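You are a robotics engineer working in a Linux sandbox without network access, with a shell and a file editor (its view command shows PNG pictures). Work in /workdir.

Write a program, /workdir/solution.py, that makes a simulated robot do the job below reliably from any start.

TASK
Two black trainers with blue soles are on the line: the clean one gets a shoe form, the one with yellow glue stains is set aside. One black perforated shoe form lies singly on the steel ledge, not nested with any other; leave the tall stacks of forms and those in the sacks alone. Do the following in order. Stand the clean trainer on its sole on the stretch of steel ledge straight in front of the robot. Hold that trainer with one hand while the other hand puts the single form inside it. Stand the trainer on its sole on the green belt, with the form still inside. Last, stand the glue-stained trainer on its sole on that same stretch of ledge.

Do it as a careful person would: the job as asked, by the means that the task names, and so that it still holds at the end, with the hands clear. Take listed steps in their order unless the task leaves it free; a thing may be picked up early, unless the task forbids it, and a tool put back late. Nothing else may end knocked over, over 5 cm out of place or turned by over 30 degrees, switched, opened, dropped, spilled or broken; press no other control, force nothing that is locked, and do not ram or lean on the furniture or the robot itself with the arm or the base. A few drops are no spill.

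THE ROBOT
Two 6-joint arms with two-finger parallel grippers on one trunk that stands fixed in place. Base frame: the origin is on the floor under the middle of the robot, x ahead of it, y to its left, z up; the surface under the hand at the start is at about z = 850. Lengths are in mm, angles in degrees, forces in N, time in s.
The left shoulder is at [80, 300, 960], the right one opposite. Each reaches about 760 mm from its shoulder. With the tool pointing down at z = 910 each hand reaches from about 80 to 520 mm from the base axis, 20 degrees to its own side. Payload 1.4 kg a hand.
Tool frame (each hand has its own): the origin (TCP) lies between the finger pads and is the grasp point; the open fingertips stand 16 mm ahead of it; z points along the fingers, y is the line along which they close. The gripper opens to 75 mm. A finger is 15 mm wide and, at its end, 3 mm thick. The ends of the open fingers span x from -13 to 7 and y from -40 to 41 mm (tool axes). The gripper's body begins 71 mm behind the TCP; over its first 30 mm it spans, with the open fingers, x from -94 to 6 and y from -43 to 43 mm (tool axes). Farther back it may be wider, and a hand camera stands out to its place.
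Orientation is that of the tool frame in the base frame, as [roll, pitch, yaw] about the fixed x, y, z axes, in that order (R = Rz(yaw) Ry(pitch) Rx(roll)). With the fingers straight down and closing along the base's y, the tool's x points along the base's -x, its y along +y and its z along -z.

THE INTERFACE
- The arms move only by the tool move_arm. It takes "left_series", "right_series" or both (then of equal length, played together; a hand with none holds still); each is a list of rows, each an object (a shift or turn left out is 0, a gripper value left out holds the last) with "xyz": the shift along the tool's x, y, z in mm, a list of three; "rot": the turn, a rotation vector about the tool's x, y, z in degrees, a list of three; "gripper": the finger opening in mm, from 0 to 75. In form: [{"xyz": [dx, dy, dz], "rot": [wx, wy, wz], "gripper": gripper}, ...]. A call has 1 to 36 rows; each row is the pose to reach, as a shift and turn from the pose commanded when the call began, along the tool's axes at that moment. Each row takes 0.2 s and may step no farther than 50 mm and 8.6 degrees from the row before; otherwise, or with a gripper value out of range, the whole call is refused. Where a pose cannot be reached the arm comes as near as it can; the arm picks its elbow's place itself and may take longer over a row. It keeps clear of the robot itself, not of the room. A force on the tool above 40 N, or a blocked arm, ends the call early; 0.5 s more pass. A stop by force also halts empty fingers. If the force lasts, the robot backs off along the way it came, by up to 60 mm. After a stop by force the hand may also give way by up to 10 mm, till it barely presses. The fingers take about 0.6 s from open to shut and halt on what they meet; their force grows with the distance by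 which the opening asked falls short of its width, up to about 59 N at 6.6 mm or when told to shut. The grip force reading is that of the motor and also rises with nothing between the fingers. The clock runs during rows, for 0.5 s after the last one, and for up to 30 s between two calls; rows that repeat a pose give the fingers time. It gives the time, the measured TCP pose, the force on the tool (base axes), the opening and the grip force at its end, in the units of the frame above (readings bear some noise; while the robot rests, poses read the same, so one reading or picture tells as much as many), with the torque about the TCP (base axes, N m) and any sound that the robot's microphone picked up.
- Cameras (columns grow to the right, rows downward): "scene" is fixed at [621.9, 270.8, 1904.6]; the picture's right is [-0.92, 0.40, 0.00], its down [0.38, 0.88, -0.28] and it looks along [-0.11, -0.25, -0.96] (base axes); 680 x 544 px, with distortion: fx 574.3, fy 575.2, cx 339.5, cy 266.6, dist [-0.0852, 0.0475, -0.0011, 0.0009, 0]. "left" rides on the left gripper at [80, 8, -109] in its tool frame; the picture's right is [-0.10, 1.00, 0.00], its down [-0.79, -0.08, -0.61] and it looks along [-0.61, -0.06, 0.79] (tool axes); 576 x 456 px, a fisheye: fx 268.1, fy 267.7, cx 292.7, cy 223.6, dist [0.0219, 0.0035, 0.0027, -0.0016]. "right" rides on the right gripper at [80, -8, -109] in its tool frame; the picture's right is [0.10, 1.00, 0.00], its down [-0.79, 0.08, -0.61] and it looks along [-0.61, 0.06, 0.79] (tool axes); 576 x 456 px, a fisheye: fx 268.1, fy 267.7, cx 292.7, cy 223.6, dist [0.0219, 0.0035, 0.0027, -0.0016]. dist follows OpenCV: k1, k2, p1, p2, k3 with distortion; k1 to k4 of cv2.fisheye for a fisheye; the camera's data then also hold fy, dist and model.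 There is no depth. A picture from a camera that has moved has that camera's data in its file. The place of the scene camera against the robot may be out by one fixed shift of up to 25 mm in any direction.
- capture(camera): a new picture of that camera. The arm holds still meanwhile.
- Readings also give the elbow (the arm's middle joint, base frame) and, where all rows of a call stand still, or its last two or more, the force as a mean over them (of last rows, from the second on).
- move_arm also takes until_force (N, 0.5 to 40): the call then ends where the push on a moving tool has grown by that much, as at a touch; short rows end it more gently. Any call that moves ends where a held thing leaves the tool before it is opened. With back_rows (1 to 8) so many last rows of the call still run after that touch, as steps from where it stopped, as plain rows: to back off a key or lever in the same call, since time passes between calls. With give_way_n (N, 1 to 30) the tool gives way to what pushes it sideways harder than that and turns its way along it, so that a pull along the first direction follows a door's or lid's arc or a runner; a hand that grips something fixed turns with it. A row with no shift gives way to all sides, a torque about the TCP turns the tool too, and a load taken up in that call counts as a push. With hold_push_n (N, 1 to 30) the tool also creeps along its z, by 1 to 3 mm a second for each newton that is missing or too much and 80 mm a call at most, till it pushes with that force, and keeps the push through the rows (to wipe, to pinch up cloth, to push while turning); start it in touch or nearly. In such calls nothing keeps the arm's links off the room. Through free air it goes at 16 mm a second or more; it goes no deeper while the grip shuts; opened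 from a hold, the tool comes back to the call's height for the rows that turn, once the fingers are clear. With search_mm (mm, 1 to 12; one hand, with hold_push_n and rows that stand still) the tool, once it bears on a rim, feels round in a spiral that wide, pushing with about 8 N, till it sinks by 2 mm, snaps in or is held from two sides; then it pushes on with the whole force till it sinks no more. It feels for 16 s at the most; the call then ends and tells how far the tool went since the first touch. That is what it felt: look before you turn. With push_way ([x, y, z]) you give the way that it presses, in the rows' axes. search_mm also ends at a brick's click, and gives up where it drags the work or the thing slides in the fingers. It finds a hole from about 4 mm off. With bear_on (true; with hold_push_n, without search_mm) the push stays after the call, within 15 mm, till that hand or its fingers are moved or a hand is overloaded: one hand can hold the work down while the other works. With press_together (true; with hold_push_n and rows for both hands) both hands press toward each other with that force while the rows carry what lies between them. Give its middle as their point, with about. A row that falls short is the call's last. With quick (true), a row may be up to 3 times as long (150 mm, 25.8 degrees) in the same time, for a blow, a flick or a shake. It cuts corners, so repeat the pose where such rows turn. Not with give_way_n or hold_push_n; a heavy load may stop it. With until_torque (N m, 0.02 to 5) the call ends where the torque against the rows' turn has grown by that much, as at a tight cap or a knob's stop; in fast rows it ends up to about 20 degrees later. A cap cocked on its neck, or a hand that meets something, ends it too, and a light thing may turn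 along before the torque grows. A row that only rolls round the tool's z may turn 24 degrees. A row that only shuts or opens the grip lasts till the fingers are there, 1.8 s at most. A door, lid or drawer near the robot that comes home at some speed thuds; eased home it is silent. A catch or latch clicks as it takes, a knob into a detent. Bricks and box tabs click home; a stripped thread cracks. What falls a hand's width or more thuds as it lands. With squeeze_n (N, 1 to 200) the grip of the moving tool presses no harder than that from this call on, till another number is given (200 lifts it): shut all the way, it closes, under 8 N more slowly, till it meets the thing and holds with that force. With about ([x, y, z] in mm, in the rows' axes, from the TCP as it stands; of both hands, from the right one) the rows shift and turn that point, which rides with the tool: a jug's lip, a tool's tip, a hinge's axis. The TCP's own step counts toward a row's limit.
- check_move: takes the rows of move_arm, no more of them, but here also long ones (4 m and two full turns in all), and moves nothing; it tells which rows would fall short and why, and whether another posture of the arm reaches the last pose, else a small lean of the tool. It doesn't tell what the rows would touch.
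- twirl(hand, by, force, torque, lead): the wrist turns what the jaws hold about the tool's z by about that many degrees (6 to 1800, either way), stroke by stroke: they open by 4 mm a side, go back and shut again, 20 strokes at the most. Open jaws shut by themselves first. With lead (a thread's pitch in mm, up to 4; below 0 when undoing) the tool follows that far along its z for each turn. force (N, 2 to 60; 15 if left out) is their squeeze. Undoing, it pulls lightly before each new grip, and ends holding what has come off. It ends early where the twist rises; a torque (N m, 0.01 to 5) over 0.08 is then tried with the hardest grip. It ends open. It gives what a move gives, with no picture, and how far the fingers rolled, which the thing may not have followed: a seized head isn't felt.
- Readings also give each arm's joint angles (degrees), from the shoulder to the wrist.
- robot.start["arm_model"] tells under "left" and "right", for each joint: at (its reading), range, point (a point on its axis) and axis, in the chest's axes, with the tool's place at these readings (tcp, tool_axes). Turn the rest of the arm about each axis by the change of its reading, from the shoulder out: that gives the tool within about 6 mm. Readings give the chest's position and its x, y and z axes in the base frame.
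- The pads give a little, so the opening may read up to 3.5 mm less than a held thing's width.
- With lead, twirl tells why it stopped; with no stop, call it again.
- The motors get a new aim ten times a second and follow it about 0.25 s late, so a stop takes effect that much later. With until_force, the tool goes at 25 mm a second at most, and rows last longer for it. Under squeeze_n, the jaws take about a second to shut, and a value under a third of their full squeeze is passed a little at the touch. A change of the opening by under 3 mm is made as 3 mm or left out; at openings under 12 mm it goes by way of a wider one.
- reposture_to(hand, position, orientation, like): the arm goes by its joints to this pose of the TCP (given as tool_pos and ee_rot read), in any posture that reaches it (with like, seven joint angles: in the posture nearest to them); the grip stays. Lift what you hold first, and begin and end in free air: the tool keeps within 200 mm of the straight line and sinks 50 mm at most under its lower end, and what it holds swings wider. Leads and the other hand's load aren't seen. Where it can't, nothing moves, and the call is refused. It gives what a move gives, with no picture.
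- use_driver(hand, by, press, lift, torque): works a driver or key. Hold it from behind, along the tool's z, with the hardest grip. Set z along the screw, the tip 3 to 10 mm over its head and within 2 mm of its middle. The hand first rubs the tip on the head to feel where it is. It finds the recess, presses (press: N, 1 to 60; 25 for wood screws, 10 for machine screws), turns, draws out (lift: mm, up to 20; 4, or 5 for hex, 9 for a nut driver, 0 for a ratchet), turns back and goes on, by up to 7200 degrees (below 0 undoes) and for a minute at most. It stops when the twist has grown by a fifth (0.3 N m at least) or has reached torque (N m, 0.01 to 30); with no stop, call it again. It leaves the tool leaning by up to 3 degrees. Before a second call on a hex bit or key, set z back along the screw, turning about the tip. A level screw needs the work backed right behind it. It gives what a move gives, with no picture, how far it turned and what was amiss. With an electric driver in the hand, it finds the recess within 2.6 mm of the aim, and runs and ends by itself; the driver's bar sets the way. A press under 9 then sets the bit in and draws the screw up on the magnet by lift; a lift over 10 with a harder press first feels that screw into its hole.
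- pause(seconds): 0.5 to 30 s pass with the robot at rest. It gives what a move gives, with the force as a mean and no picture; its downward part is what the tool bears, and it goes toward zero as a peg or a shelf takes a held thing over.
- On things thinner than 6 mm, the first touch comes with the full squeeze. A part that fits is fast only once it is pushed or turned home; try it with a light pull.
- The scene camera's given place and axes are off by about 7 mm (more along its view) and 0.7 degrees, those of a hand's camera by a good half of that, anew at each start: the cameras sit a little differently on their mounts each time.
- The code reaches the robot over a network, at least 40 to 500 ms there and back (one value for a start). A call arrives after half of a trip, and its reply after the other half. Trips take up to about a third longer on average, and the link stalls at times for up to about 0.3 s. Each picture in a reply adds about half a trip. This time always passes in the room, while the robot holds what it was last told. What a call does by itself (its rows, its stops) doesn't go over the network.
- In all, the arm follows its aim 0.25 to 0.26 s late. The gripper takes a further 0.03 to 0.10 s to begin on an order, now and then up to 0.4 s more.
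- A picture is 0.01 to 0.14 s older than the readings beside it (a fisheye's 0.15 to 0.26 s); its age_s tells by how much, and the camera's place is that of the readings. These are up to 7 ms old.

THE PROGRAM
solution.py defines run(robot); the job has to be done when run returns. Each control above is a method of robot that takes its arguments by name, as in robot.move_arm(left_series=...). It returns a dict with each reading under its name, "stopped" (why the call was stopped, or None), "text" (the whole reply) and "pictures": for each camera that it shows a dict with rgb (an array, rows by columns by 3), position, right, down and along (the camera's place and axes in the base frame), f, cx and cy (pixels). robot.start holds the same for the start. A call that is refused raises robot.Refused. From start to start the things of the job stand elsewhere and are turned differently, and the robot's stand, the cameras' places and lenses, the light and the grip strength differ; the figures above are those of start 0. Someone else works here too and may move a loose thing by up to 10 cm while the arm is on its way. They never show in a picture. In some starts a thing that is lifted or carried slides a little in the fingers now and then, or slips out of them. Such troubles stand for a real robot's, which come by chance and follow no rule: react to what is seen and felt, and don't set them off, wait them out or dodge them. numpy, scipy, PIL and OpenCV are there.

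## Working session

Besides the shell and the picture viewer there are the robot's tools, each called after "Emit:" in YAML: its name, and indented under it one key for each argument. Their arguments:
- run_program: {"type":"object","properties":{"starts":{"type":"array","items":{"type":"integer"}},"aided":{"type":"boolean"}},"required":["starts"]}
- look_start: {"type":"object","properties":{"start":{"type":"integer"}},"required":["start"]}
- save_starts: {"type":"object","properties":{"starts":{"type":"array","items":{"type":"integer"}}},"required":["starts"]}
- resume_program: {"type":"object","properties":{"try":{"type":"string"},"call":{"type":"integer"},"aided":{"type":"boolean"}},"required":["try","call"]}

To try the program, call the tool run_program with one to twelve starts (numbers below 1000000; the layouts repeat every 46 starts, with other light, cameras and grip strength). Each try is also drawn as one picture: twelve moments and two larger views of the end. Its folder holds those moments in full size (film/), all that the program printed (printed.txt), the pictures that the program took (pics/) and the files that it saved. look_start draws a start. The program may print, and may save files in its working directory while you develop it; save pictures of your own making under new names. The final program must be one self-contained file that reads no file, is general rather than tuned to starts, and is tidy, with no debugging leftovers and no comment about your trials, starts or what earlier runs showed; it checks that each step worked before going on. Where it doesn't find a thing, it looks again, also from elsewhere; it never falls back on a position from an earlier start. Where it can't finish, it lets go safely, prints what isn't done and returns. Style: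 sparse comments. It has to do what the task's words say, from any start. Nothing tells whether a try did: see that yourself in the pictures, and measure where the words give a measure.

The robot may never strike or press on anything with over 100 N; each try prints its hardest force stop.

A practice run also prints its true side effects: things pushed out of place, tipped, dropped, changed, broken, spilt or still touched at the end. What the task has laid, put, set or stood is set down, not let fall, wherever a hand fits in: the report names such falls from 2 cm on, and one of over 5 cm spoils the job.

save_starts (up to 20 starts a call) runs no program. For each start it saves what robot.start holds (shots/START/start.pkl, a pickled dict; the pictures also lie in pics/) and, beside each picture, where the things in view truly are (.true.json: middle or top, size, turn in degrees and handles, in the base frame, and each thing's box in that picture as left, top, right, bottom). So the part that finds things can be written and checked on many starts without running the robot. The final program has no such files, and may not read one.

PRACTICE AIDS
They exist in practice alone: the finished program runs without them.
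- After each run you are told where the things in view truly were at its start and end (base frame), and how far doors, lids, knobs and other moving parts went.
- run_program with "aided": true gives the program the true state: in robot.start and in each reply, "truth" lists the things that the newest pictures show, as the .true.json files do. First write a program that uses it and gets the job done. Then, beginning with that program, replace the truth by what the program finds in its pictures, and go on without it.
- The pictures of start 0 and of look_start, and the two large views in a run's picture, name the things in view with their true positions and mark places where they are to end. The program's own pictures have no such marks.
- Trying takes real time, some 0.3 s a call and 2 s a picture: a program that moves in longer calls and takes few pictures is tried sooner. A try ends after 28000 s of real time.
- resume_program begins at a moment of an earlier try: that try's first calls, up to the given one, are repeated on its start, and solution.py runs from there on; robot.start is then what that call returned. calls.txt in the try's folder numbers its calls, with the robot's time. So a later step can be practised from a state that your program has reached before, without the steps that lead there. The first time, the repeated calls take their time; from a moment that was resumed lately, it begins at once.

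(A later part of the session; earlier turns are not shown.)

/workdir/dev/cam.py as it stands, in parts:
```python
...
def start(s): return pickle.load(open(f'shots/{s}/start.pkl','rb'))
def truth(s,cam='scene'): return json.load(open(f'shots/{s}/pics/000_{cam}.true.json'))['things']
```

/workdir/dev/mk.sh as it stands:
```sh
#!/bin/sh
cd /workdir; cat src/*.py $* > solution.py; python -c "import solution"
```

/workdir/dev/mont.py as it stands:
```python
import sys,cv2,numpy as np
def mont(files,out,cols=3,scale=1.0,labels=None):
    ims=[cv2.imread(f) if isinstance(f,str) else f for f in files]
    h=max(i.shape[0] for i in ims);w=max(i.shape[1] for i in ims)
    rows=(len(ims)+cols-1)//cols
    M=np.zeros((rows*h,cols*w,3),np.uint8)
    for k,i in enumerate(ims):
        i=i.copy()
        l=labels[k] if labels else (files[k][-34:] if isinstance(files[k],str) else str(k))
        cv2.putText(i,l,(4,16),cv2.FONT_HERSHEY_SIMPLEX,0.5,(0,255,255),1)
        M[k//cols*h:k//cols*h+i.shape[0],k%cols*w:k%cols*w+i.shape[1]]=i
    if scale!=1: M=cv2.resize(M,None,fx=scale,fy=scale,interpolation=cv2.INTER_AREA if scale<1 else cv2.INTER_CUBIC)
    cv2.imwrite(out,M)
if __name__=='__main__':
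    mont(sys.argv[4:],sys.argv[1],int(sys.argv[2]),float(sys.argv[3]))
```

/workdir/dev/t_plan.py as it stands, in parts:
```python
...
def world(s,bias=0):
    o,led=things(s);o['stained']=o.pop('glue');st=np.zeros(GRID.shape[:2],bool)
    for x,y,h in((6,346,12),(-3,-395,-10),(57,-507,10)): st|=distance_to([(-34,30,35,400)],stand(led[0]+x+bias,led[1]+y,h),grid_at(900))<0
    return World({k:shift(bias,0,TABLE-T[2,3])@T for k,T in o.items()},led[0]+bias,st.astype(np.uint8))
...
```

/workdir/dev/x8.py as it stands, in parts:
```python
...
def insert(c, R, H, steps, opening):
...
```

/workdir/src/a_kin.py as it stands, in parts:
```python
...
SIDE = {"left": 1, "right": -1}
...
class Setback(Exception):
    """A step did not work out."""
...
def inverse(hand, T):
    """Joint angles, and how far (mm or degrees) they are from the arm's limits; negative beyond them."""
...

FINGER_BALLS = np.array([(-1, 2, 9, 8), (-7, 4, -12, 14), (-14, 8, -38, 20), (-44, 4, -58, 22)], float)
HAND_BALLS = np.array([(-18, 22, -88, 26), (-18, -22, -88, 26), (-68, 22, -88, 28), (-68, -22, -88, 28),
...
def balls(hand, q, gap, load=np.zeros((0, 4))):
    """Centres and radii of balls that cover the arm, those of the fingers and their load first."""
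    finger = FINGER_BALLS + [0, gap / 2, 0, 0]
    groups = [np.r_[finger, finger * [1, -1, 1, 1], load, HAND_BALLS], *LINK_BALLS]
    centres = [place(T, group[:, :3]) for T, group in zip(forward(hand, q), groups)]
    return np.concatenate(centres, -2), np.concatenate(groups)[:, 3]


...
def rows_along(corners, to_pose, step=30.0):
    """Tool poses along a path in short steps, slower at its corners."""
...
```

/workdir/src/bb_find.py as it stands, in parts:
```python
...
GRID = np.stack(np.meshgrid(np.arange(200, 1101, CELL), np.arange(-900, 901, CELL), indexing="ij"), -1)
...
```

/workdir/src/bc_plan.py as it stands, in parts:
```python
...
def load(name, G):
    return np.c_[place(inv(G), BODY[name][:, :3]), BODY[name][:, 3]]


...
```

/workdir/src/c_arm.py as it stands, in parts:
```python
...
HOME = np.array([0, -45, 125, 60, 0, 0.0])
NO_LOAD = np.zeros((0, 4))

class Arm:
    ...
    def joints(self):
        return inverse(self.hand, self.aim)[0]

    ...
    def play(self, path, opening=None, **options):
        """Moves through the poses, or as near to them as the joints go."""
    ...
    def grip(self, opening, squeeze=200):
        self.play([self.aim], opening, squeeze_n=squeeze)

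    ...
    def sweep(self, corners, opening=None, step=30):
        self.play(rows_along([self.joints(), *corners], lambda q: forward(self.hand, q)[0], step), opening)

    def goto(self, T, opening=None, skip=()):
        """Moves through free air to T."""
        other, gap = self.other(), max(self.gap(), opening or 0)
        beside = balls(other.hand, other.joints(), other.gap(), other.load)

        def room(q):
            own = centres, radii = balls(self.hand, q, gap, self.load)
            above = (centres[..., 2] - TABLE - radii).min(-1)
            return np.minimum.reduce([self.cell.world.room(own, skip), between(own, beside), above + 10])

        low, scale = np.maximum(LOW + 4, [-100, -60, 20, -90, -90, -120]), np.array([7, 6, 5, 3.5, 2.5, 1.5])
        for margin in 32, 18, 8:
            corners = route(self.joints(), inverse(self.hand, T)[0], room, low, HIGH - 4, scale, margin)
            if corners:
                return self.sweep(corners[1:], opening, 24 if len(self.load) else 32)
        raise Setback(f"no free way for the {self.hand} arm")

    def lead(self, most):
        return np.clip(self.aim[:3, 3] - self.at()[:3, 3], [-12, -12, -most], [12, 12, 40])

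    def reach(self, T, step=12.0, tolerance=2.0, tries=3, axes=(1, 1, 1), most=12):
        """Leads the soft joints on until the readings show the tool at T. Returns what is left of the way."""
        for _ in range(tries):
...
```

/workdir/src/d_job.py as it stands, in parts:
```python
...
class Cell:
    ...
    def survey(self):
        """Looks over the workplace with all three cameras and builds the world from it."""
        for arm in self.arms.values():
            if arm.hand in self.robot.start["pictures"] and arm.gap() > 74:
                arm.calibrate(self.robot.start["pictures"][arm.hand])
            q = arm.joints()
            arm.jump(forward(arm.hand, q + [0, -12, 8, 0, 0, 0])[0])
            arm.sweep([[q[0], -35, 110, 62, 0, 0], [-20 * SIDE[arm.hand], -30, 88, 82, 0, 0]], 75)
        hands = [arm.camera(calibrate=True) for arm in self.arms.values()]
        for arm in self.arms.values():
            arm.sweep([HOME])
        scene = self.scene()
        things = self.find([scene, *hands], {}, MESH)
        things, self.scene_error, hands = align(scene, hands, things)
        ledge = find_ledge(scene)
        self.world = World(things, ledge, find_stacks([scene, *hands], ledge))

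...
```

```bash
cd /workdir; ls runs/018_start42 runs/018_start42/film; cat runs/018_start42/calls.txt | cut -c1-300; cat > /tmp/t.py <<'E'
exec(open('/workdir/dev/t_plan.py').read().split("if __name__=='__main__':\n  for s in eval")[0])
for s in [s for s in STARTS if s<46]:
    w=world(s);r=start(s);line=f'{s:2d} '
    for h in SIDE:
        q=inverse(h,rp(r,h))[0];q1=q+[0,-12,8,0,0,0];q2=np.array([q[0],-35,110,62,0,0])
        f=lambda Q:w.room(balls(h,Q,75)).min()
        line+=f'| {h[0]} {rp(r,h)[:3,3].round()} q{q.round()} room {f(q):.0f} {f(np.linspace(q,q1,9)):.0f} {f(np.linspace(q1,q2,19)):.0f} '
    print(line)
E
timeout 200 python /tmp/t.py | sed 's/\. / /g; s/\.\]/]/g; s/  */ /g'
```

```text
runs/018_start42:
calls.txt
film
film.png
log.pkl
log.txt
pics
printed.txt
solution.py
state.pkl

runs/018_start42/film:
00_0s.png
01_0s.png
02_0s.png
03_0s.png
04_0s.png
05_0s.png
06_1s.png
07_1s.png
08_1s.png
09_1s.png
10_1s.png
11_1s.png
1 1.3 s reposture_to
 0 | l [498 301 889] q[-0 52 50 78 0 0] room 17 4 -12 | r [ 387 -223 884] q[12 26 94 60 0 12] room 12 9 6 
 1 | l [380 410 886] q[17 26 94 59 0 17] room 16 10 11 | r [ 398 -301 884] q[-0 27 93 60 0 -0] room 39 36 36 
 2 | l [379 408 886] q[16 26 94 60 0 16] room 11 8 8 | r [ 394 -302 884] q[-0 27 94 61 -0 -0] room 39 36 36 
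 3 | l [378 412 887] q[17 26 94 60 0 17] room 17 11 11 | r [ 397 -301 884] q[-0 27 93 60 0 -0] room 39 36 36 
 4 | l [497 300 887] q[-0 52 51 77 0 0] room 16 4 -12 | r [ 389 -221 884] q[12 26 94 59 1 12] room 18 10 6 
 5 | l [379 410 885] q[17 26 94 59 -0 17] room 17 11 11 | r [ 396 -303 884] q[-0 27 94 60 -0 -0] room 34 32 35 
 6 | l [379 410 886] q[17 26 94 60 0 17] room 17 11 11 | r [ 398 -303 884] q[-0 27 94 60 -0 -0] room 34 32 34 
 7 | l [378 408 886] q[16 26 94 60 0 17] room 62 58 56 | r [ 398 -301 884] q[-0 27 93 60 1 -0] room 89 86 86 
 8 | l [379 411 887] q[17 26 94 60 0 16] room 16 11 11 | r [ 398 -302 884] q[-0 27 93 60 0 -0] room 39 36 36 
 9 | l [380 409 887] q[17 26 94 59 0 17] room 11 8 8 | r [ 398 -301 884] q[-0 27 93 60 0 -0] room 39 38 36 
10 | l [379 409 886] q[17 26 94 60 -0 17] room 16 10 11 | r [ 397 -302 884] q[-0 27 93 60 -0 -0] room 34 32 36 
11 | l [378 408 887] q[16 26 94 60 0 17] room 12 7 8 | r [ 398 -298 884] q[ 0 27 93 60 0 -0] room 39 38 39 
12 | l [498 297 890] q[-0 52 50 78 -0 0] room 16 4 -12 | r [ 391 -220 889] q[12 26 93 60 -1 12] room 18 10 7 
13 | l [498 300 888] q[-0 51 52 76 0 0] room 16 4 -12 | r [ 385 -223 884] q[12 26 94 60 0 12] room 12 9 6 
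14 | l [398 303 886] q[ 0 27 93 60 0 0] room 60 60 104 | r [ 306 -302 884] q[ -0 8 119 53 -0 -0] room -2 -2 38 
15 | l [397 300 886] q[-0 27 93 60 0 0] room 59 59 90 | r [ 292 -377 885] q[-15 7 119 54 -0 -15] room 6 6 48 
16 | l [497 299 884] q[-0 52 51 77 0 0] room 16 4 -12 | r [ 383 -223 883] q[12 27 94 60 -0 12] room 12 10 6 
17 | l [498 300 886] q[-0 52 51 77 0 0] room 16 4 -12 | r [ 389 -222 886] q[12 26 94 60 0 12] room 12 9 6 
18 | l [499 296 890] q[-0 51 51 77 -1 0] room 18 9 -12 | r [ 387 -221 885] q[12 26 94 60 -0 12] room 18 10 6 
19 | l [388 221 886] q[-12 26 94 60 0 -12] room 18 10 8 | r [ 498 -298 874] q[ 0 52 53 74 0 -0] room 16 9 -12 
20 | l [378 411 886] q[17 26 94 59 0 17] room 17 12 11 | r [ 394 -297 884] q[ 0 27 94 60 0 -0] room 39 38 40 
22 | l [499 297 886] q[-0 52 51 77 -0 0] room 17 6 -12 | r [ 387 -222 884] q[12 26 94 60 -0 12] room 18 10 6 
23 | l [386 223 885] q[-12 26 94 60 -0 -12] room 12 10 6 | r [ 498 -297 876] q[ 0 52 54 74 0 -0] room 16 6 -12 
24 | l [380 409 887] q[17 26 94 59 -0 17] room 11 8 8 | r [ 397 -300 885] q[-0 27 93 60 0 -0] room 39 38 39 
25 | l [378 408 885] q[17 26 94 59 -0 17] room 72 72 73 | r [ 397 -301 885] q[-0 27 94 60 0 -0] room 86 86 92 
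26 | l [377 408 892] q[17 25 94 61 0 17] room 12 10 8 | r [ 398 -300 884] q[-0 27 94 60 0 -0] room 39 38 39 
27 | l [498 299 887] q[-0 52 51 77 0 0] room -4 -4 -12 | r [ 388 -222 884] q[12 26 94 60 0 12] room 18 10 6 
28 | l [387 222 886] q[-12 26 94 60 -0 -12] room 18 18 27 | r [ 306 -299 884] q[ 0 8 118 54 0 -0] room 28 28 57 
29 | l [497 300 884] q[-0 52 51 77 0 0] room 16 4 -12 | r [ 387 -222 884] q[12 26 94 60 0 12] room 12 10 6 
30 | l [388 221 886] q[-12 26 94 60 0 -12] room 18 10 8 | r [ 498 -298 874] q[ 0 52 53 74 0 -0] room 16 9 -12 
31 | l [378 412 886] q[17 26 94 60 0 17] room 17 12 12 | r [ 399 -303 884] q[-0 27 93 59 -0 -0] room 35 32 34 
32 | l [394 300 890] q[-0 26 93 62 0 0] room 26 26 70 | r [ 295 -378 885] q[-15 7 119 53 -0 -16] room 6 6 48 
33 | l [387 222 886] q[-12 26 94 60 -0 -12] room 18 18 27 | r [ 303 -301 884] q[ -0 8 119 54 -0 -0] room 28 28 57 
34 | l [399 300 886] q[-0 27 93 60 0 0] room 70 70 90 | r [ 292 -378 885] q[-15 7 119 54 -0 -15] room 6 6 48 
35 | l [376 406 889] q[17 26 94 61 -0 17] room 62 57 55 | r [ 400 -298 875] q[ 0 27 95 57 0 -0] room 90 88 89 
36 | l [387 223 886] q[-12 26 94 60 0 -12] room 12 10 6 | r [ 497 -299 874] q[ 0 52 53 75 -0 0] room 16 6 -12 
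37 | l [305 301 886] q[ 0 8 118 54 -0 0] room 9 9 44 | r [ 290 -377 884] q[-16 8 119 54 -0 -16] room 6 6 48 
38 | l [378 412 886] q[17 26 94 60 0 17] room 17 12 11 | r [ 394 -297 884] q[ 0 27 94 60 0 -0] room 39 38 40 
39 | l [378 408 885] q[16 26 95 59 0 17] room 12 7 7 | r [ 398 -303 884] q[-0 27 94 60 -0 -0] room 34 32 34 
40 | l [380 410 885] q[17 26 94 59 -0 16] room 16 11 11 | r [ 394 -297 884] q[ 0 27 93 61 0 -0] room 39 38 40 
41 | l [379 410 886] q[17 26 94 59 0 16] room 16 10 11 | r [ 393 -299 884] q[ 0 27 94 60 0 -0] room 39 38 40 
42 | l [380 413 887] q[17 26 94 59 0 17] room 16 12 12 | r [ 398 -303 884] q[-0 27 93 60 -0 -0] room 34 32 34 
43 | l [378 411 886] q[17 26 94 60 0 17] room 17 12 11 | r [ 397 -301 884] q[-0 27 94 60 0 -0] room 39 36 36 
44 | l [307 302 884] q[ 0 8 118 53 0 0] room 34 34 65 | r [ 293 -376 884] q[-15 7 119 54 0 -16] room 6 6 48 
45 | l [398 301 885] q[ 0 27 93 60 -1 0] room 18 18 60 | r [ 293 -375 884] q[-15 7 119 53 0 -16] room 6 6 48 
```

View /workdir/runs/018_start42/film.png

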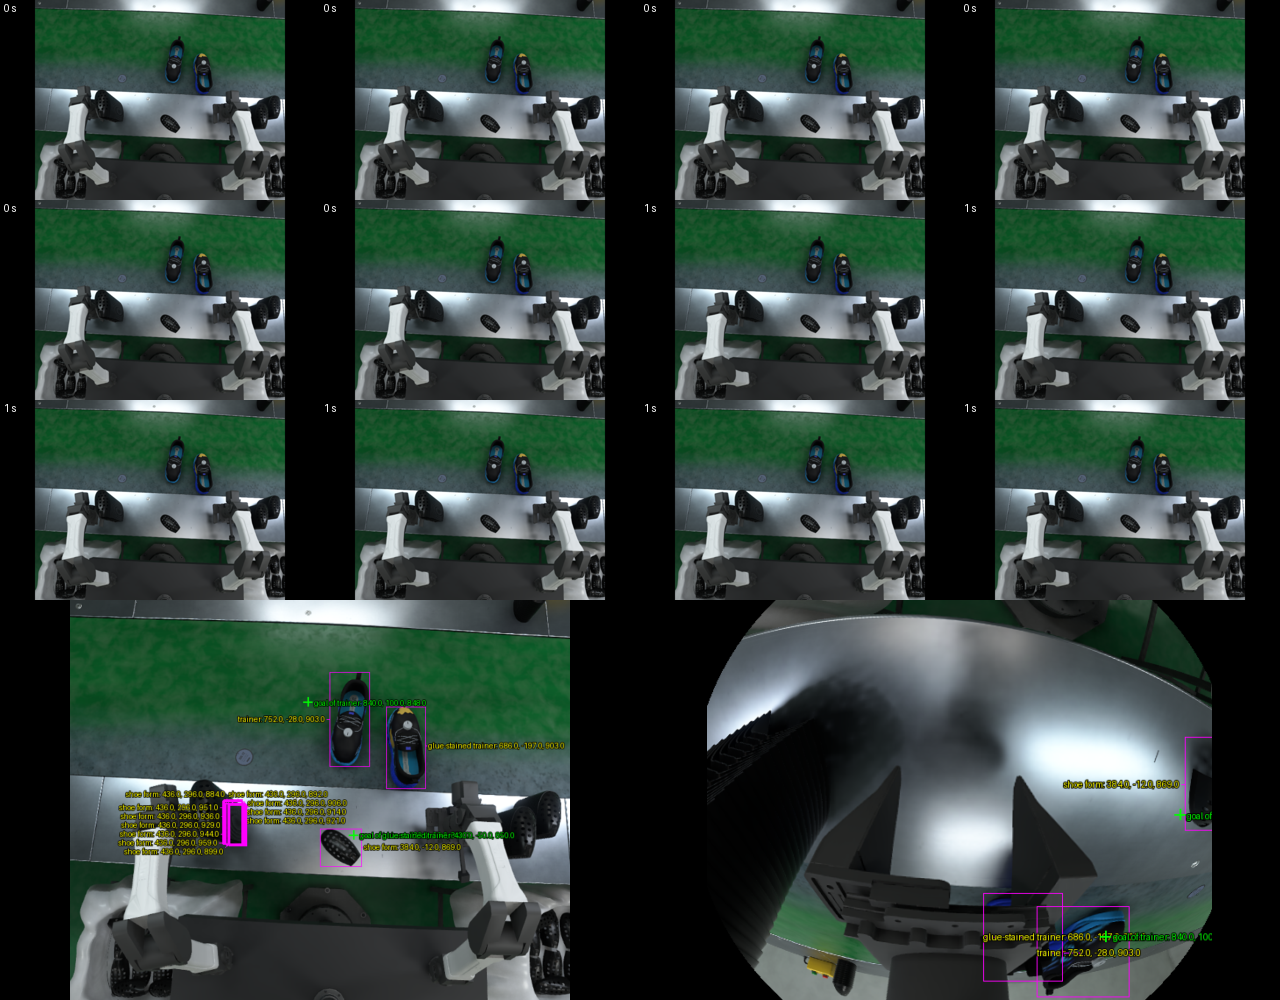

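```bash
cd /workdir; ls runs/018_start42/pics; python - <<'E'
import cv2,numpy as np,sys
sys.path.insert(0,'dev')
from mont import mont
ims=[]
for f in ('00_0s','11_1s'):
    im=cv2.imread(f'runs/018_start42/film/{f}.png');print(im.shape);h,w=im.shape[:2]
    im=(255*(im/255.)**0.55).astype(np.uint8)
    for x0,x1 in((0.05,0.42),(0.63,1.0)): ims.append(cv2.resize(im[int(.38*h):int(.9*h),int(x0*w):int(x0*w)+int(.37*w)],(500,562),interpolation=cv2.INTER_CUBIC))
mont(ims,'view/a.png',4,0.9)
E
cat > /tmp/t.py <<'E'
exec(open('/workdir/dev/t_plan.py').read().split("if __name__=='__main__':\n  for s in eval")[0])
w=world(42);r=start(42)
for h in SIDE:
    q=inverse(h,rp(r,h))[0]+[0,-12,8,0,0,0];c,rad=balls(h,q,75)
    i,j=np.round((c[:,:2]-GRID[0,0])/5).astype(int).clip(0,180*2).T;print(h,(w.to_stacks[i.clip(0,180),j]-rad).round())
for cam in('scene','left','right'):
    print(cam,sorted({(x['centre'][2],*x['centre'][:2],x['yaw'],x['tilt']) for x in truth(42,cam) if x['name']=='shoe form'})[::3],{x['name'] for x in truth(42,cam)})
E
python /tmp/t.py
```

```text
000_left.json
000_left.png
000_right.json
000_right.png
000_scene.json
000_scene.png
(400, 640, 3)
(400, 640, 3)
left [120. 113. 111.  98.  47.  34.  21.  13.  80.  37.  68.  23.  42. 121. 100.  79.  39.  40.  43. 125. 125. 106.  81.  59.  41.  32. 138. 133.]
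right [133. 131. 129. 121.  58.  46.  34.  36.  98.  53. 100.  54.  68. 120. 105.  95.  64.  66.  75. 154. 151. 125. 106.  85.  73.  62. 169. 163.]
scene [(869.0, 384.0, -12.0, -38.0, 0), (884.0, 436.0, 296.0, -78.0, 0), (906.0, 436.0, 296.0, -78.0, 0), (929.0, 436.0, 296.0, -78.0, 0)] {'trainer', 'glue-stained trainer', 'steel ledge', 'shoe form', 'green belt'}
left [(869.0, 384.0, -12.0, -38.0, 0), (884.0, 436.0, 296.0, -78.0, 0), (906.0, 436.0, 296.0, -78.0, 0), (929.0, 436.0, 296.0, -78.0, 0)] {'trainer', 'glue-stained trainer', 'steel ledge', 'shoe form', 'green belt'}
right [(869.0, 384.0, -12.0, -38.0, 0), (884.0, 436.0, 296.0, -78.0, 0), (906.0, 436.0, 296.0, -78.0, 0), (929.0, 436.0, 296.0, -78.0, 0)] {'trainer', 'glue-stained trainer', 'steel ledge', 'shoe form', 'green belt'}
```

View /workdir/view/a.png

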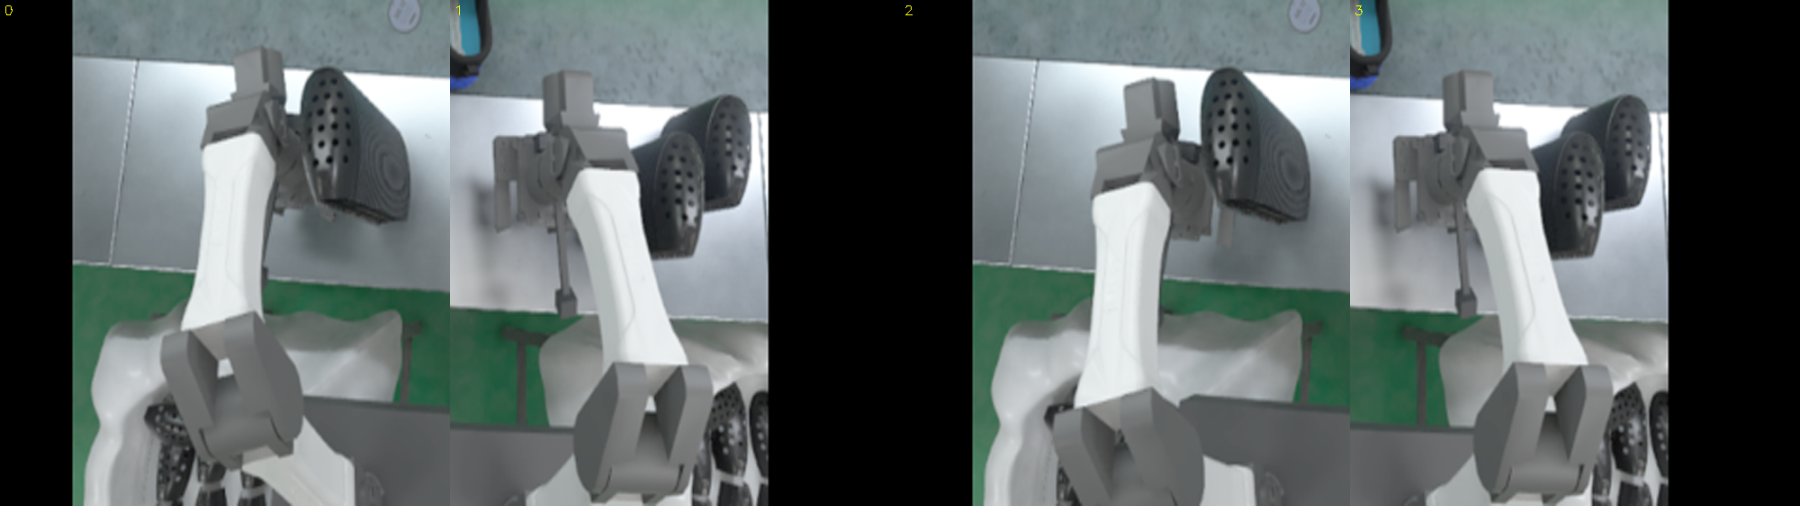

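```bash
cd /workdir; python - <<'E'
import pickle
L=pickle.load(open('runs/016_start2/log.pkl','rb'));print([(i,t,c) for i,(t,c,r) in enumerate(L)])
L=pickle.load(open('runs/016_start1/log.pkl','rb'));print([(i,t,c) for i,(t,c,r) in enumerate(L)][:40])
E
python - <<'E'
import pickle,cv2,numpy as np,sys
sys.path.insert(0,'/workdir/dev')
from mont import mont
L=pickle.load(open('/workdir/runs/016_start1/log.pkl','rb'))
a=[r['pictures'][c]['rgb'] for t,c,r in L if t=='tongue'][:1]
L2=pickle.load(open('/workdir/runs/017_start62/log.pkl','rb'));a.append(L2[2][2]['pictures']['right']['rgb'])
i=[i for i,(t,c,r) in enumerate(L) if t=='tongue'][-1];a.append(L[i+1][2]['pictures']['scene']['rgb'])
mont([(255*(x[...,::-1]/255.)**0.5).astype(np.uint8) for x in a],'/workdir/view/a.png',3,0.9)
E
```

```text
[(0, '', 'scene'), (1, '', 'scene'), (2, 'pre', 'left'), (3, 'near', 'left'), (4, '', 'scene'), (5, 'at', 'left'), (6, '', 'scene'), (7, 'shut', 'left'), (8, '', 'scene'), (9, '', 'scene'), (10, 'pulled', 'left'), (11, 'off', 'scene'), (12, '', 'scene'), (13, 'pre', 'right'), (14, 'near', 'right'), (15, '', 'scene'), (16, 'at', 'right'), (17, '', 'scene'), (18, 'shut', 'right'), (19, '', 'scene'), (20, '', 'scene'), (21, 'pulled', 'right'), (22, 'off', 'scene')]
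[(0, '', 'scene'), (1, '', 'scene'), (2, 'pre', 'right'), (3, 'near', 'right'), (4, '', 'scene'), (5, 'at', 'right'), (6, '', 'scene'), (7, 'shut', 'right'), (8, '', 'scene'), (9, '', 'scene'), (10, 'pulled', 'right'), (11, 'off', 'scene'), (12, 'tongue', 'right'), (13, 'tongue', 'right'), (14, '', 'scene'), (15, '', 'scene'), (16, '', 'scene'), (17, '', 'scene')]
```

View /workdir/view/a.png

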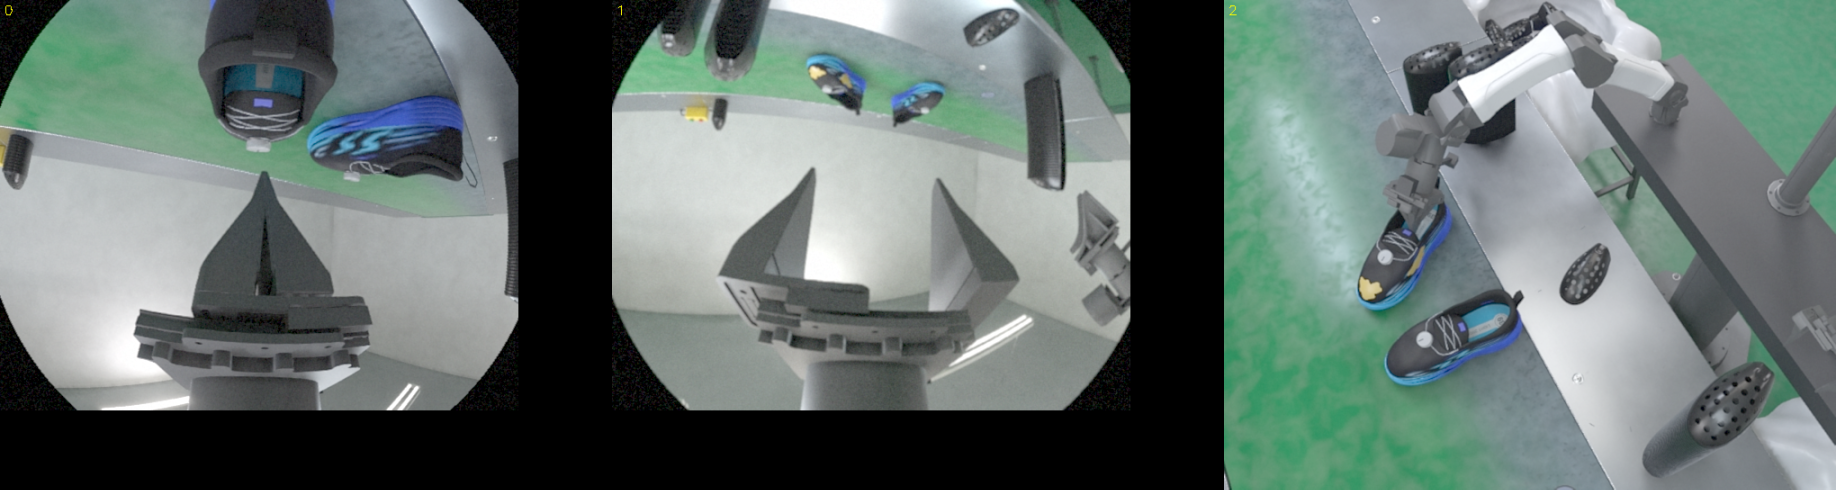

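```bash
cd /workdir
python - <<'E'
def sub(f,*pairs):
    s=open(f).read()
    for a,b in zip(pairs[::2],pairs[1::2]):
        assert a in s,a
        s=s.replace(a,b)
    open(f,'w').write(s)
sub('src/a_kin.py',"[(-1, 2, 9, 8), (-7, 4, -12, 14), (-14, 8, -38, 20), (-44, 4, -58, 22)]","[(-1, 2, 9, 8), (-7, 4, -12, 14), (-14, 8, -36, 19), (-8, 12, -58, 18), (-50, 8, -58, 22)]")
sub('src/c_arm.py','''        self.play(rows_along([self.joints(), *corners], lambda''','''        self.play(rows_along(np.array([self.joints(), *corners]), lambda''',
'''        """Moves through free air to T."""
        other, gap = self.other(), max(self.gap(), opening or 0)
''','''        """Moves through free air to T with the fingers near together, and opens them there."""
        if not len(self.load) and self.gap() > 45:
            self.grip(NARROW)
        other, gap = self.other(), self.gap()
''','''                return self.sweep(corners[1:], opening, 24 if len(self.load) else 32)
        raise Setback(f"no free way for the {self.hand} arm")
''','''                break
        else:
            raise Setback(f"no free way for the {self.hand} arm")
        self.sweep(corners[1:], step=24 if len(self.load) else 32)
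        if opening:
            self.grip(opening)
''',"NO_LOAD =","NARROW = 20.0\nNO_LOAD =")
sub('src/d_job.py','''            q = arm.joints()
''','''            arm.grip(NARROW)
            q = arm.joints()
''','''            arm.sweep([[q[0], -35, 110, 62, 0, 0], [-20 * SIDE[arm.hand], -30, 88, 82, 0, 0]], 75)
''','''            arm.sweep([[q[0], -35, 110, 62, 0, 0], [-20 * SIDE[arm.hand], -30, 88, 82, 0, 0]])
            arm.grip(75)
''',"            arm.sweep([HOME])\n","            arm.sweep([HOME], NARROW)\n")
E
cat > dev/sub.py <<'E'
def sub(f,*pairs):
    f='/workdir/'+f;s=open(f).read()
    for a,b in zip(pairs[::2],pairs[1::2]):
        assert a in s,a
        s=s.replace(a,b)
    open(f,'w').write(s)
E
dev/mk.sh dev/hooks.py
```

```text
(no output)
```

Emit:
run_program:
  starts: [42]
  aided: true

```text
start 42: the program ran to its end; ended at 469 s after 271 calls; force stops 0; side effects: shoe is still touched; form is still touched; shoe was dropped, not set down; trainer was let fall 9 cm into its place; picture: runs/019_start42/film.png
truly, at the start (base frame, mm): trainer middle [752.0, -28.0, 903.0], turned 81.0 degrees; steel ledge top [430.0, -50.0, 850.0], turned -90.0 degrees; shoe form middle [384.0, -12.0, 869.0], turned -38.0 degrees; green belt top [840.0, 100.0, 848.0], turned -90.0 degrees; glue-stained trainer middle [686.0, -197.0, 903.0], turned -85.0 degrees; shoe form middle [436.0, 296.0, 884.0], turned -78.0 degrees; shoe form middle [436.0, 296.0, 892.0], turned -78.0 degrees; shoe form middle [436.0, 296.0, 877.0], turned -78.0 degrees; shoe form middle [436.0, 296.0, 899.0], turned -78.0 degrees; shoe form middle [436.0, 296.0, 869.0], turned -78.0 degrees; shoe form middle [436.0, 296.0, 906.0], turned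 -78.0 degrees; shoe form middle [436.0, 296.0, 914.0], turned -78.0 degrees; shoe form middle [436.0, 296.0, 921.0], turned -78.0 degrees; shoe form middle [436.0, 296.0, 929.0], turned -78.0 degrees; shoe form middle [436.0, 296.0, 936.0], turned -78.0 degrees; shoe form middle [436.0, 296.0, 944.0], turned -78.0 degrees
truly, at the end (base frame, mm): trainer middle [269.0, 233.0, 896.0], turned -109.0 degrees; steel ledge top [430.0, -50.0, 850.0], turned -90.0 degrees; shoe form middle [172.0, 256.0, 895.0], turned -98.0 degrees; green belt top [840.0, 100.0, 848.0], turned -90.0 degrees; glue-stained trainer middle [686.0, -197.0, 903.0], turned -85.0 degrees; lacing dial middle [294.0, 215.0, 942.0], turned to 0.3 degrees (shut 0.0, open 180.0); shoe tongue middle [262.0, 232.0, 911.0], turned to -9.5 degrees (shut -62.0, open 60.0); shoe form middle [436.0, 296.0, 1025.0], turned -79.0 degrees; shoe form middle [436.0, 296.0, 1017.0], turned -79.0 degrees; shoe form middle [436.0, 296.0, 1032.0], turned -79.0 degrees; shoe form middle [436.0, 296.0, 1040.0], turned -79.0 degrees; shoe form middle [436.0, 296.0, 1010.0], turned -79.0 degrees; shoe form middle [436.0, 296.0, 1047.0], turned -79.0 degrees; shoe form middle [436.0, 296.0, 1003.0], turned -79.0 degrees; shoe form middle [436.0, 296.0, 995.0], turned -79.0 degrees; shoe form middle [436.0, 296.0, 1055.0], turned -79.0 degrees
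truly, parts that move: lacing dial turns from 0 (shut) to 180 (open) degrees: 0 at the start, 0 to 0 on the way, 0 at the end; shoe tongue turns from -62 (shut) to 60 (open) degrees: -19.7 at the start, -19.7 to -19.6 on the way, -19.6 at the end; shoe tongue turns from -62 (shut) to 60 (open) degrees: -21.4 at the start, -21.4 to -21.4 on the way, -21.4 at the end; lacing dial turns from 0 (shut) to 180 (open) degrees: 0 at the start, 0 to 0 on the way, 0 at the end; lacing dial turns from 0 (shut) to 180 (open) degrees: 0 at the start, 0 to 0.3 on the way, 0.3 at the end; lacing dial turns from 0 (shut) to 180 (open) degrees: -0 at the start, -0 to -0 on the way, 0 at the end; lacing dial turns from 0 (shut) to 180 (open) degrees: -0 at the start, -0 to -0 on the way, 0 at the end; shoe tongue turns from -62 (shut) to 60 (open) degrees: -19.5 at the start, -19.5 to -19.5 on the way, -19.5 at the end
Setback: the clean is not where it was
Setback: did not find: clean, stained
Setback: did not find: clean, stained
Setback: did not find: clean, stained
Not done: stand the clean trainer on the belt
Not done: stand the stained trainer on the ledge
real s 1041 calls 271
```

```bash
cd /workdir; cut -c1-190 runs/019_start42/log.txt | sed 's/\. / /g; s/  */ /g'
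```

```text
 0 0 TRUE clean 752 -28 903 h171 t0 z848 | form 384 -12 869 h52 t0 z850 | stained 686 -197 903 h5 t0 z848
 29 15 survey ledge 435.0 -405.0 255.0 [430.0, -50.0] [100 80 89 100 93 98 100 98 95] [np.float64(0.75), np.float64(0.95)]
 29 15 world form 389,-15,51 | clean 758,-33,171 | stained 691,-202,4
 29 15 MOVE form right form0/80 375,-165,105 2.7
 43 19 look#3 form 1.00 [-3.7 2 0.3 -0.3 -9.5 3.1 -0.3] tcp [-11.2 -11.4 75 ] lead [-1 3 -3.]
 49 24 look#4 form 0.93 [-4.1 2.3 0.2 -0.8 0.3 2 0.1] tcp [-15.6 -0.2 39.1] lead [-0 2 8.]
 54 28 look#5 form 0.85 [-4.5 2.1 0.3 -0.5 0.8 1.5 -0.1] tcp [-16 0.6 22.3] lead [-1 1 1.]
 58 31 look#6 form 0.80 [-4.6 1.9 0.4 -0.7 1 -0.5 -0.1] tcp [-12.9 1.6 18.9] lead [-1 1 -4.]
 62 33 taken r lead [-1 1 -4.] F [-1 -0 2.] gap 68.4
 69 37 followed r lead [-1 -2 2.] F [ 6 4 -0.] gap 68.4
 69 38 TRUE form 375 -165 895 h103 t2 z875
 73 41 letgo r lead [-1 -1 -5.] F [0 1 2.] gap 68.4
 86 48 TRUE form 372 -168 869 h103 t0 z850
 86 48 world form 377,-171,103 | clean 758,-33,171 | stained 691,-202,4
 86 48 MOVE form right form180/80 455,-315,165 1.5
 98 52 look#9 form 0.98 [-0.2 0 0.4 1.3 -2.5 5 -0.3] tcp [-13.6 0.8 76.3] lead [ 1 1 -3.]
 105 57 look#10 form 1.00 [ 0.5 0.2 0.2 0.9 -0.9 1 0.1] tcp [-8 1.8 36 ] lead [1 2 2.]
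 110 61 TRUE form 370 -168 872 h103 t5 z850
 110 61 look#11 form 1.00 [ 0.1 3.5 0.6 -1.4 -1.5 -1.3 -0.3] tcp [-5.5 -4.2 22 ] lead [-4 -0 -8.]
 114 64 TRUE form 368 -171 869 h99 t0 z850
 114 64 look#12 form 0.97 [-0.1 2.1 2.3 1.2 -2.5 -3.3 -1.2] tcp [-3.5 -1.5 19.8] lead [ -2 -1 -11.]
 117 66 taken r lead [ -0 -0 -10.] F [1 0 7.] gap 68.4
 125 70 followed r lead [-0 0 -1.] F [-5 0 -1.] gap 68.4
 125 71 TRUE form 454 -313 891 h163 t1 z871
 130 74 letgo r lead [-1 1 -8.] F [ 4 -1 4.] gap 68.4
 141 81 TRUE form 455 -313 869 h163 t0 z850
 141 81 world form 459,-317,162 | clean 758,-34,172 | stained 691,-202,4
 141 81 MOVE clean right dial-175/16 555,-75,-150 3.9
 154 85 TRUE c.dial 0 | c.ngue -19.7 | s.ngue -21.4
 154 85 look#15 clean 0.59 [-2.5 2.2 -0.7 -0.5 -3.4 3.9 0.2] tcp [108 10.2 113.9] lead [ 0 2 -2.]
 159 89 TRUE s.dial 0
 159 89 look#16 clean 0.59 [-0.2 3.2 -0.8 -4.2 0.9 7.2 -0.3] tcp [68.9 8.5 99.5] lead [ 3 -2 -6.]
 164 93 look#17 clean 0.56 [ 0.4 3.1 -1.5 -3.8 -2.7 5 0.2] tcp [ 66.1 3.7 106.1] lead [ 0 1 -7.]
 169 97 TRUE clean 752 -27 903 h171 t0 z848
 169 97 look#18 clean 0.51 [-0.4 2.2 -0.2 -4.6 1.5 -5.9 -0.7] tcp [56.9 -4.4 84.4] lead [ 1 1 -10.]
 174 101 look#19 clean 0.47 [-1 2.3 -0.2 -5.1 0.1 -2.1 0.1] tcp [54.7 -2.4 82.9] lead [ 1 -3 -8.]
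 178 103 taken r lead [-0 0 -9.] F [-3 -2 -0.] gap 23.7
 185 106 followed r lead [-3 -1 4.] F [ 5 2 -2.] gap 23.7
 185 107 TRUE clean 558 -77 905 h-152 t0 z849
 189 110 letgo r lead [-1 0 2.] F [2 2 2.] gap 23.7
 198 115 TRUE clean 553 -79 905 h-152 t0 z850
 198 115 world form 459,-317,162 | clean 559,-83,-151 | stained 691,-202,4
 198 115 MOVE clean right wall180/53 415,-105,-75 1.6
 210 119 look#22 clean 0.73 [-2.3 0.3 0.8 -4.4 -7.1 7.2 -0.3] tcp [-24.7 -26 119.8] lead [ 2 2 -5.]
 214 122 look#23 clean 0.64 [-2.2 0.3 1 -5 -0.9 0.7 -0.1] tcp [-46.4 -35.6 101.1] lead [ 1 3 -6.]
 221 127 look#24 clean 0.64 [-2.3 0.9 0.9 -5.8 0.4 0.6 0 ] tcp [-44.9 -36.9 62.2] lead [ 0 4 12.]
 225 129 taken r lead [ 1 2 11.] F [ 1 0 -1.] gap 4.5
 233 133 followed r lead [ 3 0 11.] F [ 1 1 -2.] gap 4.5
 233 134 TRUE clean 411 -107 942 h-77 t0 z887
 238 137 letgo r lead [4 3 1.] F [-0 0 -1.] gap 4.5
 249 143 TRUE clean 414 -109 905 h-77 t0 z850
 249 143 world form 459,-317,162 | clean 419,-113,-76 | stained 691,-202,4
 249 143 FILL right form180/90 tab0/24
 262 147 look#27 clean 0.74 [ 1.2 1.2 0.5 -18.3 -9.3 -2.2 0.9] tcp [-172.9 14.7 100.2] lead [-2 -1 -3.]
 268 152 look#28 clean 0.87 [ 0.6 0.9 0.6 -20.3 -0.5 0.1 -0 ] tcp [-152.5 0.2 104.5] lead [ 1 -2 7.]
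 273 156 look#29 clean 0.77 [ 0.9 0.5 0.8 -18.9 -0.4 -2.2 -0.1] tcp [-133.1 1 102.8] lead [ 3 -2 1.]
 277 158 taken l lead [ 4 -1 1.] F [-2 1 -0.] gap 13.8
 284 162 look#30 form 1.00 [ 0.1 0.8 0.6 0.8 -4 3.8 -0.4] tcp [-22.9 -0.5 75.3] lead [ 1 -3 -3.]
 291 167 look#31 form 1.00 [ 0.3 1.5 0.6 0.3 -0.4 1.5 0 ] tcp [-18.4 1.9 36.1] lead [2 1 7.]
 296 171 look#32 form 1.00 [ 0.3 1.5 0.6 0.8 0.9 -0.1 0 ] tcp [-17.8 0.7 17.3] lead [0 2 4.]
 299 173 taken r lead [1 2 4.] F [-1 -0 0.] gap 66.6
 303 176 TRUE form 454 -313 905 h163 t0 z885
 303 176 look#33 form 1.00 [-0.4 0.9 -0.2 -2.4 -0 -0.5] tcp [-17.9 -0.2 17.3] lead [2 0 9.]
 317 180 TRUE form in -13 -5 178 h-75 t38 z974
 317 180 look#34 clean 0.69 [-2.1 -0.6 1.2 -1.9 3.4 7.1 -1 ] tcp [-32.1 -5.1 186.1] lead [-2 2 2.]
 324 185 TRUE form in -58 -2 171 h-77 t52 z960
 324 185 look#35 clean 0.75 [-1.3 -0.9 1.3 -2.5 0.6 -0.6 -0.1] tcp [-75.2 -1.3 183.7] lead [-3 1 8.]
 324 185 step 0 r lead [-3 1 8.] F [-0 -1 -3.] gap 66.6
 331 190 TRUE form in -59 -3 120 h-78 t51 z909
 331 190 look#37 clean 0.64 [-1.4 -1.1 1 -3.9 0.7 0.2 0.1] tcp [-76 -2.2 131 ] lead [-1 -1 2.]
 331 190 step 1 r lead [-1 -1 2.] F [3 1 1.] gap 66.6
 335 193 step 2 r lead [ 1 -1 -6.] F [-0 0 1.] gap 66.6
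 335 194 TRUE form in -53 -1 97 h-77 t48 z888 | c.ngue -24
 339 196 step 3 r lead [ 1 -2 -2.] F [-5 -1 -2.] gap 66.6
 339 197 TRUE form in -41 -2 89 h-76 t50 z879 | c.ngue -46.2
 342 199 step 4 r lead [ 3 -3 -1.] F [-6 -2 -3.] gap 66.3
 342 200 TRUE form in -34 -1 109 h-76 t65 z894 | c.ngue -30.8
 345 201 step 5 r lead [ 3 -4 -1.] F [-6 0 -3.] gap 66.3
 345 202 TRUE clean 414 -110 905 h-77 t0 z850 | form in -25 -0 110 h-76 t75 z895
 349 204 step 6 r lead [ 1 -11 -15.] F [4 3 6.] gap 66.3
 349 205 TRUE form in -16 1 87 h-76 t71 z872 | c.ngue -57.5
 352 207 step 7 r lead [ 6 -21 -23.] F [-5 2 5.] gap 66.3
 352 208 TRUE form in -9 0 87 h-75 t75 z871 | c.ngue -59.7
 354 209 open r lead [ -0 -8 -10.] F [-2 1 2.] gap 75.0
 354 210 TRUE form in -51 3 81 h-57 t50 z866 | c.ngue -33.4
 357 211 back r lead [ 1 -2 -3.] F [-6 -1 -3.] gap 75.0
 357 212 letgo l lead [ 4 -1 1.] F [-2 0 0.] gap 13.8
 374 220 world clean 419,-114,-76 | stained 691,-202,4
 374 220 MOVE clean left wall0/45 715,105,-30 3.5
 386 224 TRUE clean 417 -143 905 h-77 t0 z850 | form in -49 3 80 h-64 t47 z867 | c.ngue -38.7
 386 224 SETBACK the clean is not where it was
 386 224 look#48 clean 0.20 [ 2.8 0.5 1.2 -10.6 -10.9 -4.7 -0.1] tcp [-77.9 -22.3 118.4] lead [ -3 -1 -10.]
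 386 224 taken l lead [ -3 -1 -10.] F [-0 1 1.] gap 33.9
 392 226 TRUE clean 411 -138 905 h-81 t0 z850 | form in -49 4 81 h-67 t48 z867
 392 226 world clean 416,-142,-81 | stained 691,-202,4
 392 226 MOVE clean left wall0/45 715,105,-30 3.5
 402 230 TRUE clean 411 -144 905 h-81 t0 z850 | form in -47 3 81 h-67 t49 z868 | c.ngue -35.2
 402 230 look#50 clean 0.83 [ 3.9 0.3 -0.2 -14.4 -10 -15.8 1.2] tcp [-96.3 -17.7 113.2] lead [-4 -7 -8.]
 409 235 TRUE clean 412 -154 905 h-80 t0 z850 | form in -33 -0 87 h-76 t71 z868
 409 235 look#51 clean 0.70 [ 4 0.4 -0.7 -16.2 1.4 -8.3 0.6] tcp [-58.2 -36.4 95.5] lead [0 3 1.]
 414 239 look#52 clean 0.72 [ 4.3 0.7 -1.2 -16.7 -2.1 -1.3 0.5] tcp [-55 -33.9 100 ] lead [ 1 -3 -2.]
 420 244 TRUE form in -26 1 86 h-72 t80 z868
 420 244 look#53 clean 0.66 [ 4.7 0.6 -1.1 -18.1 -0.2 1 -0.1] tcp [-49.8 -37.3 58 ] lead [ 1 -1 5.]
 426 249 TRUE form in -26 -0 86 h-72 t80 z868
 426 249 look#54 clean 0.75 [ 3.1 0.2 -0.5 -16.1 0.9 -0.4 -0.4] tcp [-51.1 -37.8 65.5] lead [ 1 -2 10.]
 430 251 taken l lead [ 2 -1 9.] F [ 2 -2 -0.] gap 4.8
 442 257 followed l lead [11 1 16.] F [-15 4 -7.] gap 4.8
 442 258 TRUE clean 699 107 931 h-29 t5 z864 | form in -9 0 80 h-30 t129 z883 | c.ngue -44.1
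 449 263 letgo l lead [6 1 8.] F [ 7 -3 1.] gap 4.8
 463 269 TRUE clean 269 233 896 h-19 t32 z775 | form in -99 -10 120 h-8 t19 z854 | c.ngue -9.5
 463 269 SETBACK did not find: clean, stained
 463 269 world clean 710,108,-30 | stained 691,-202,4
 463 270 SETBACK did not find: clean, stained
 463 270 world clean 710,108,-30 | stained 691,-202,4
 463 271 SETBACK did not find: clean, stained
 463 271 world clean 710,108,-30 | stained 691,-202,4
```

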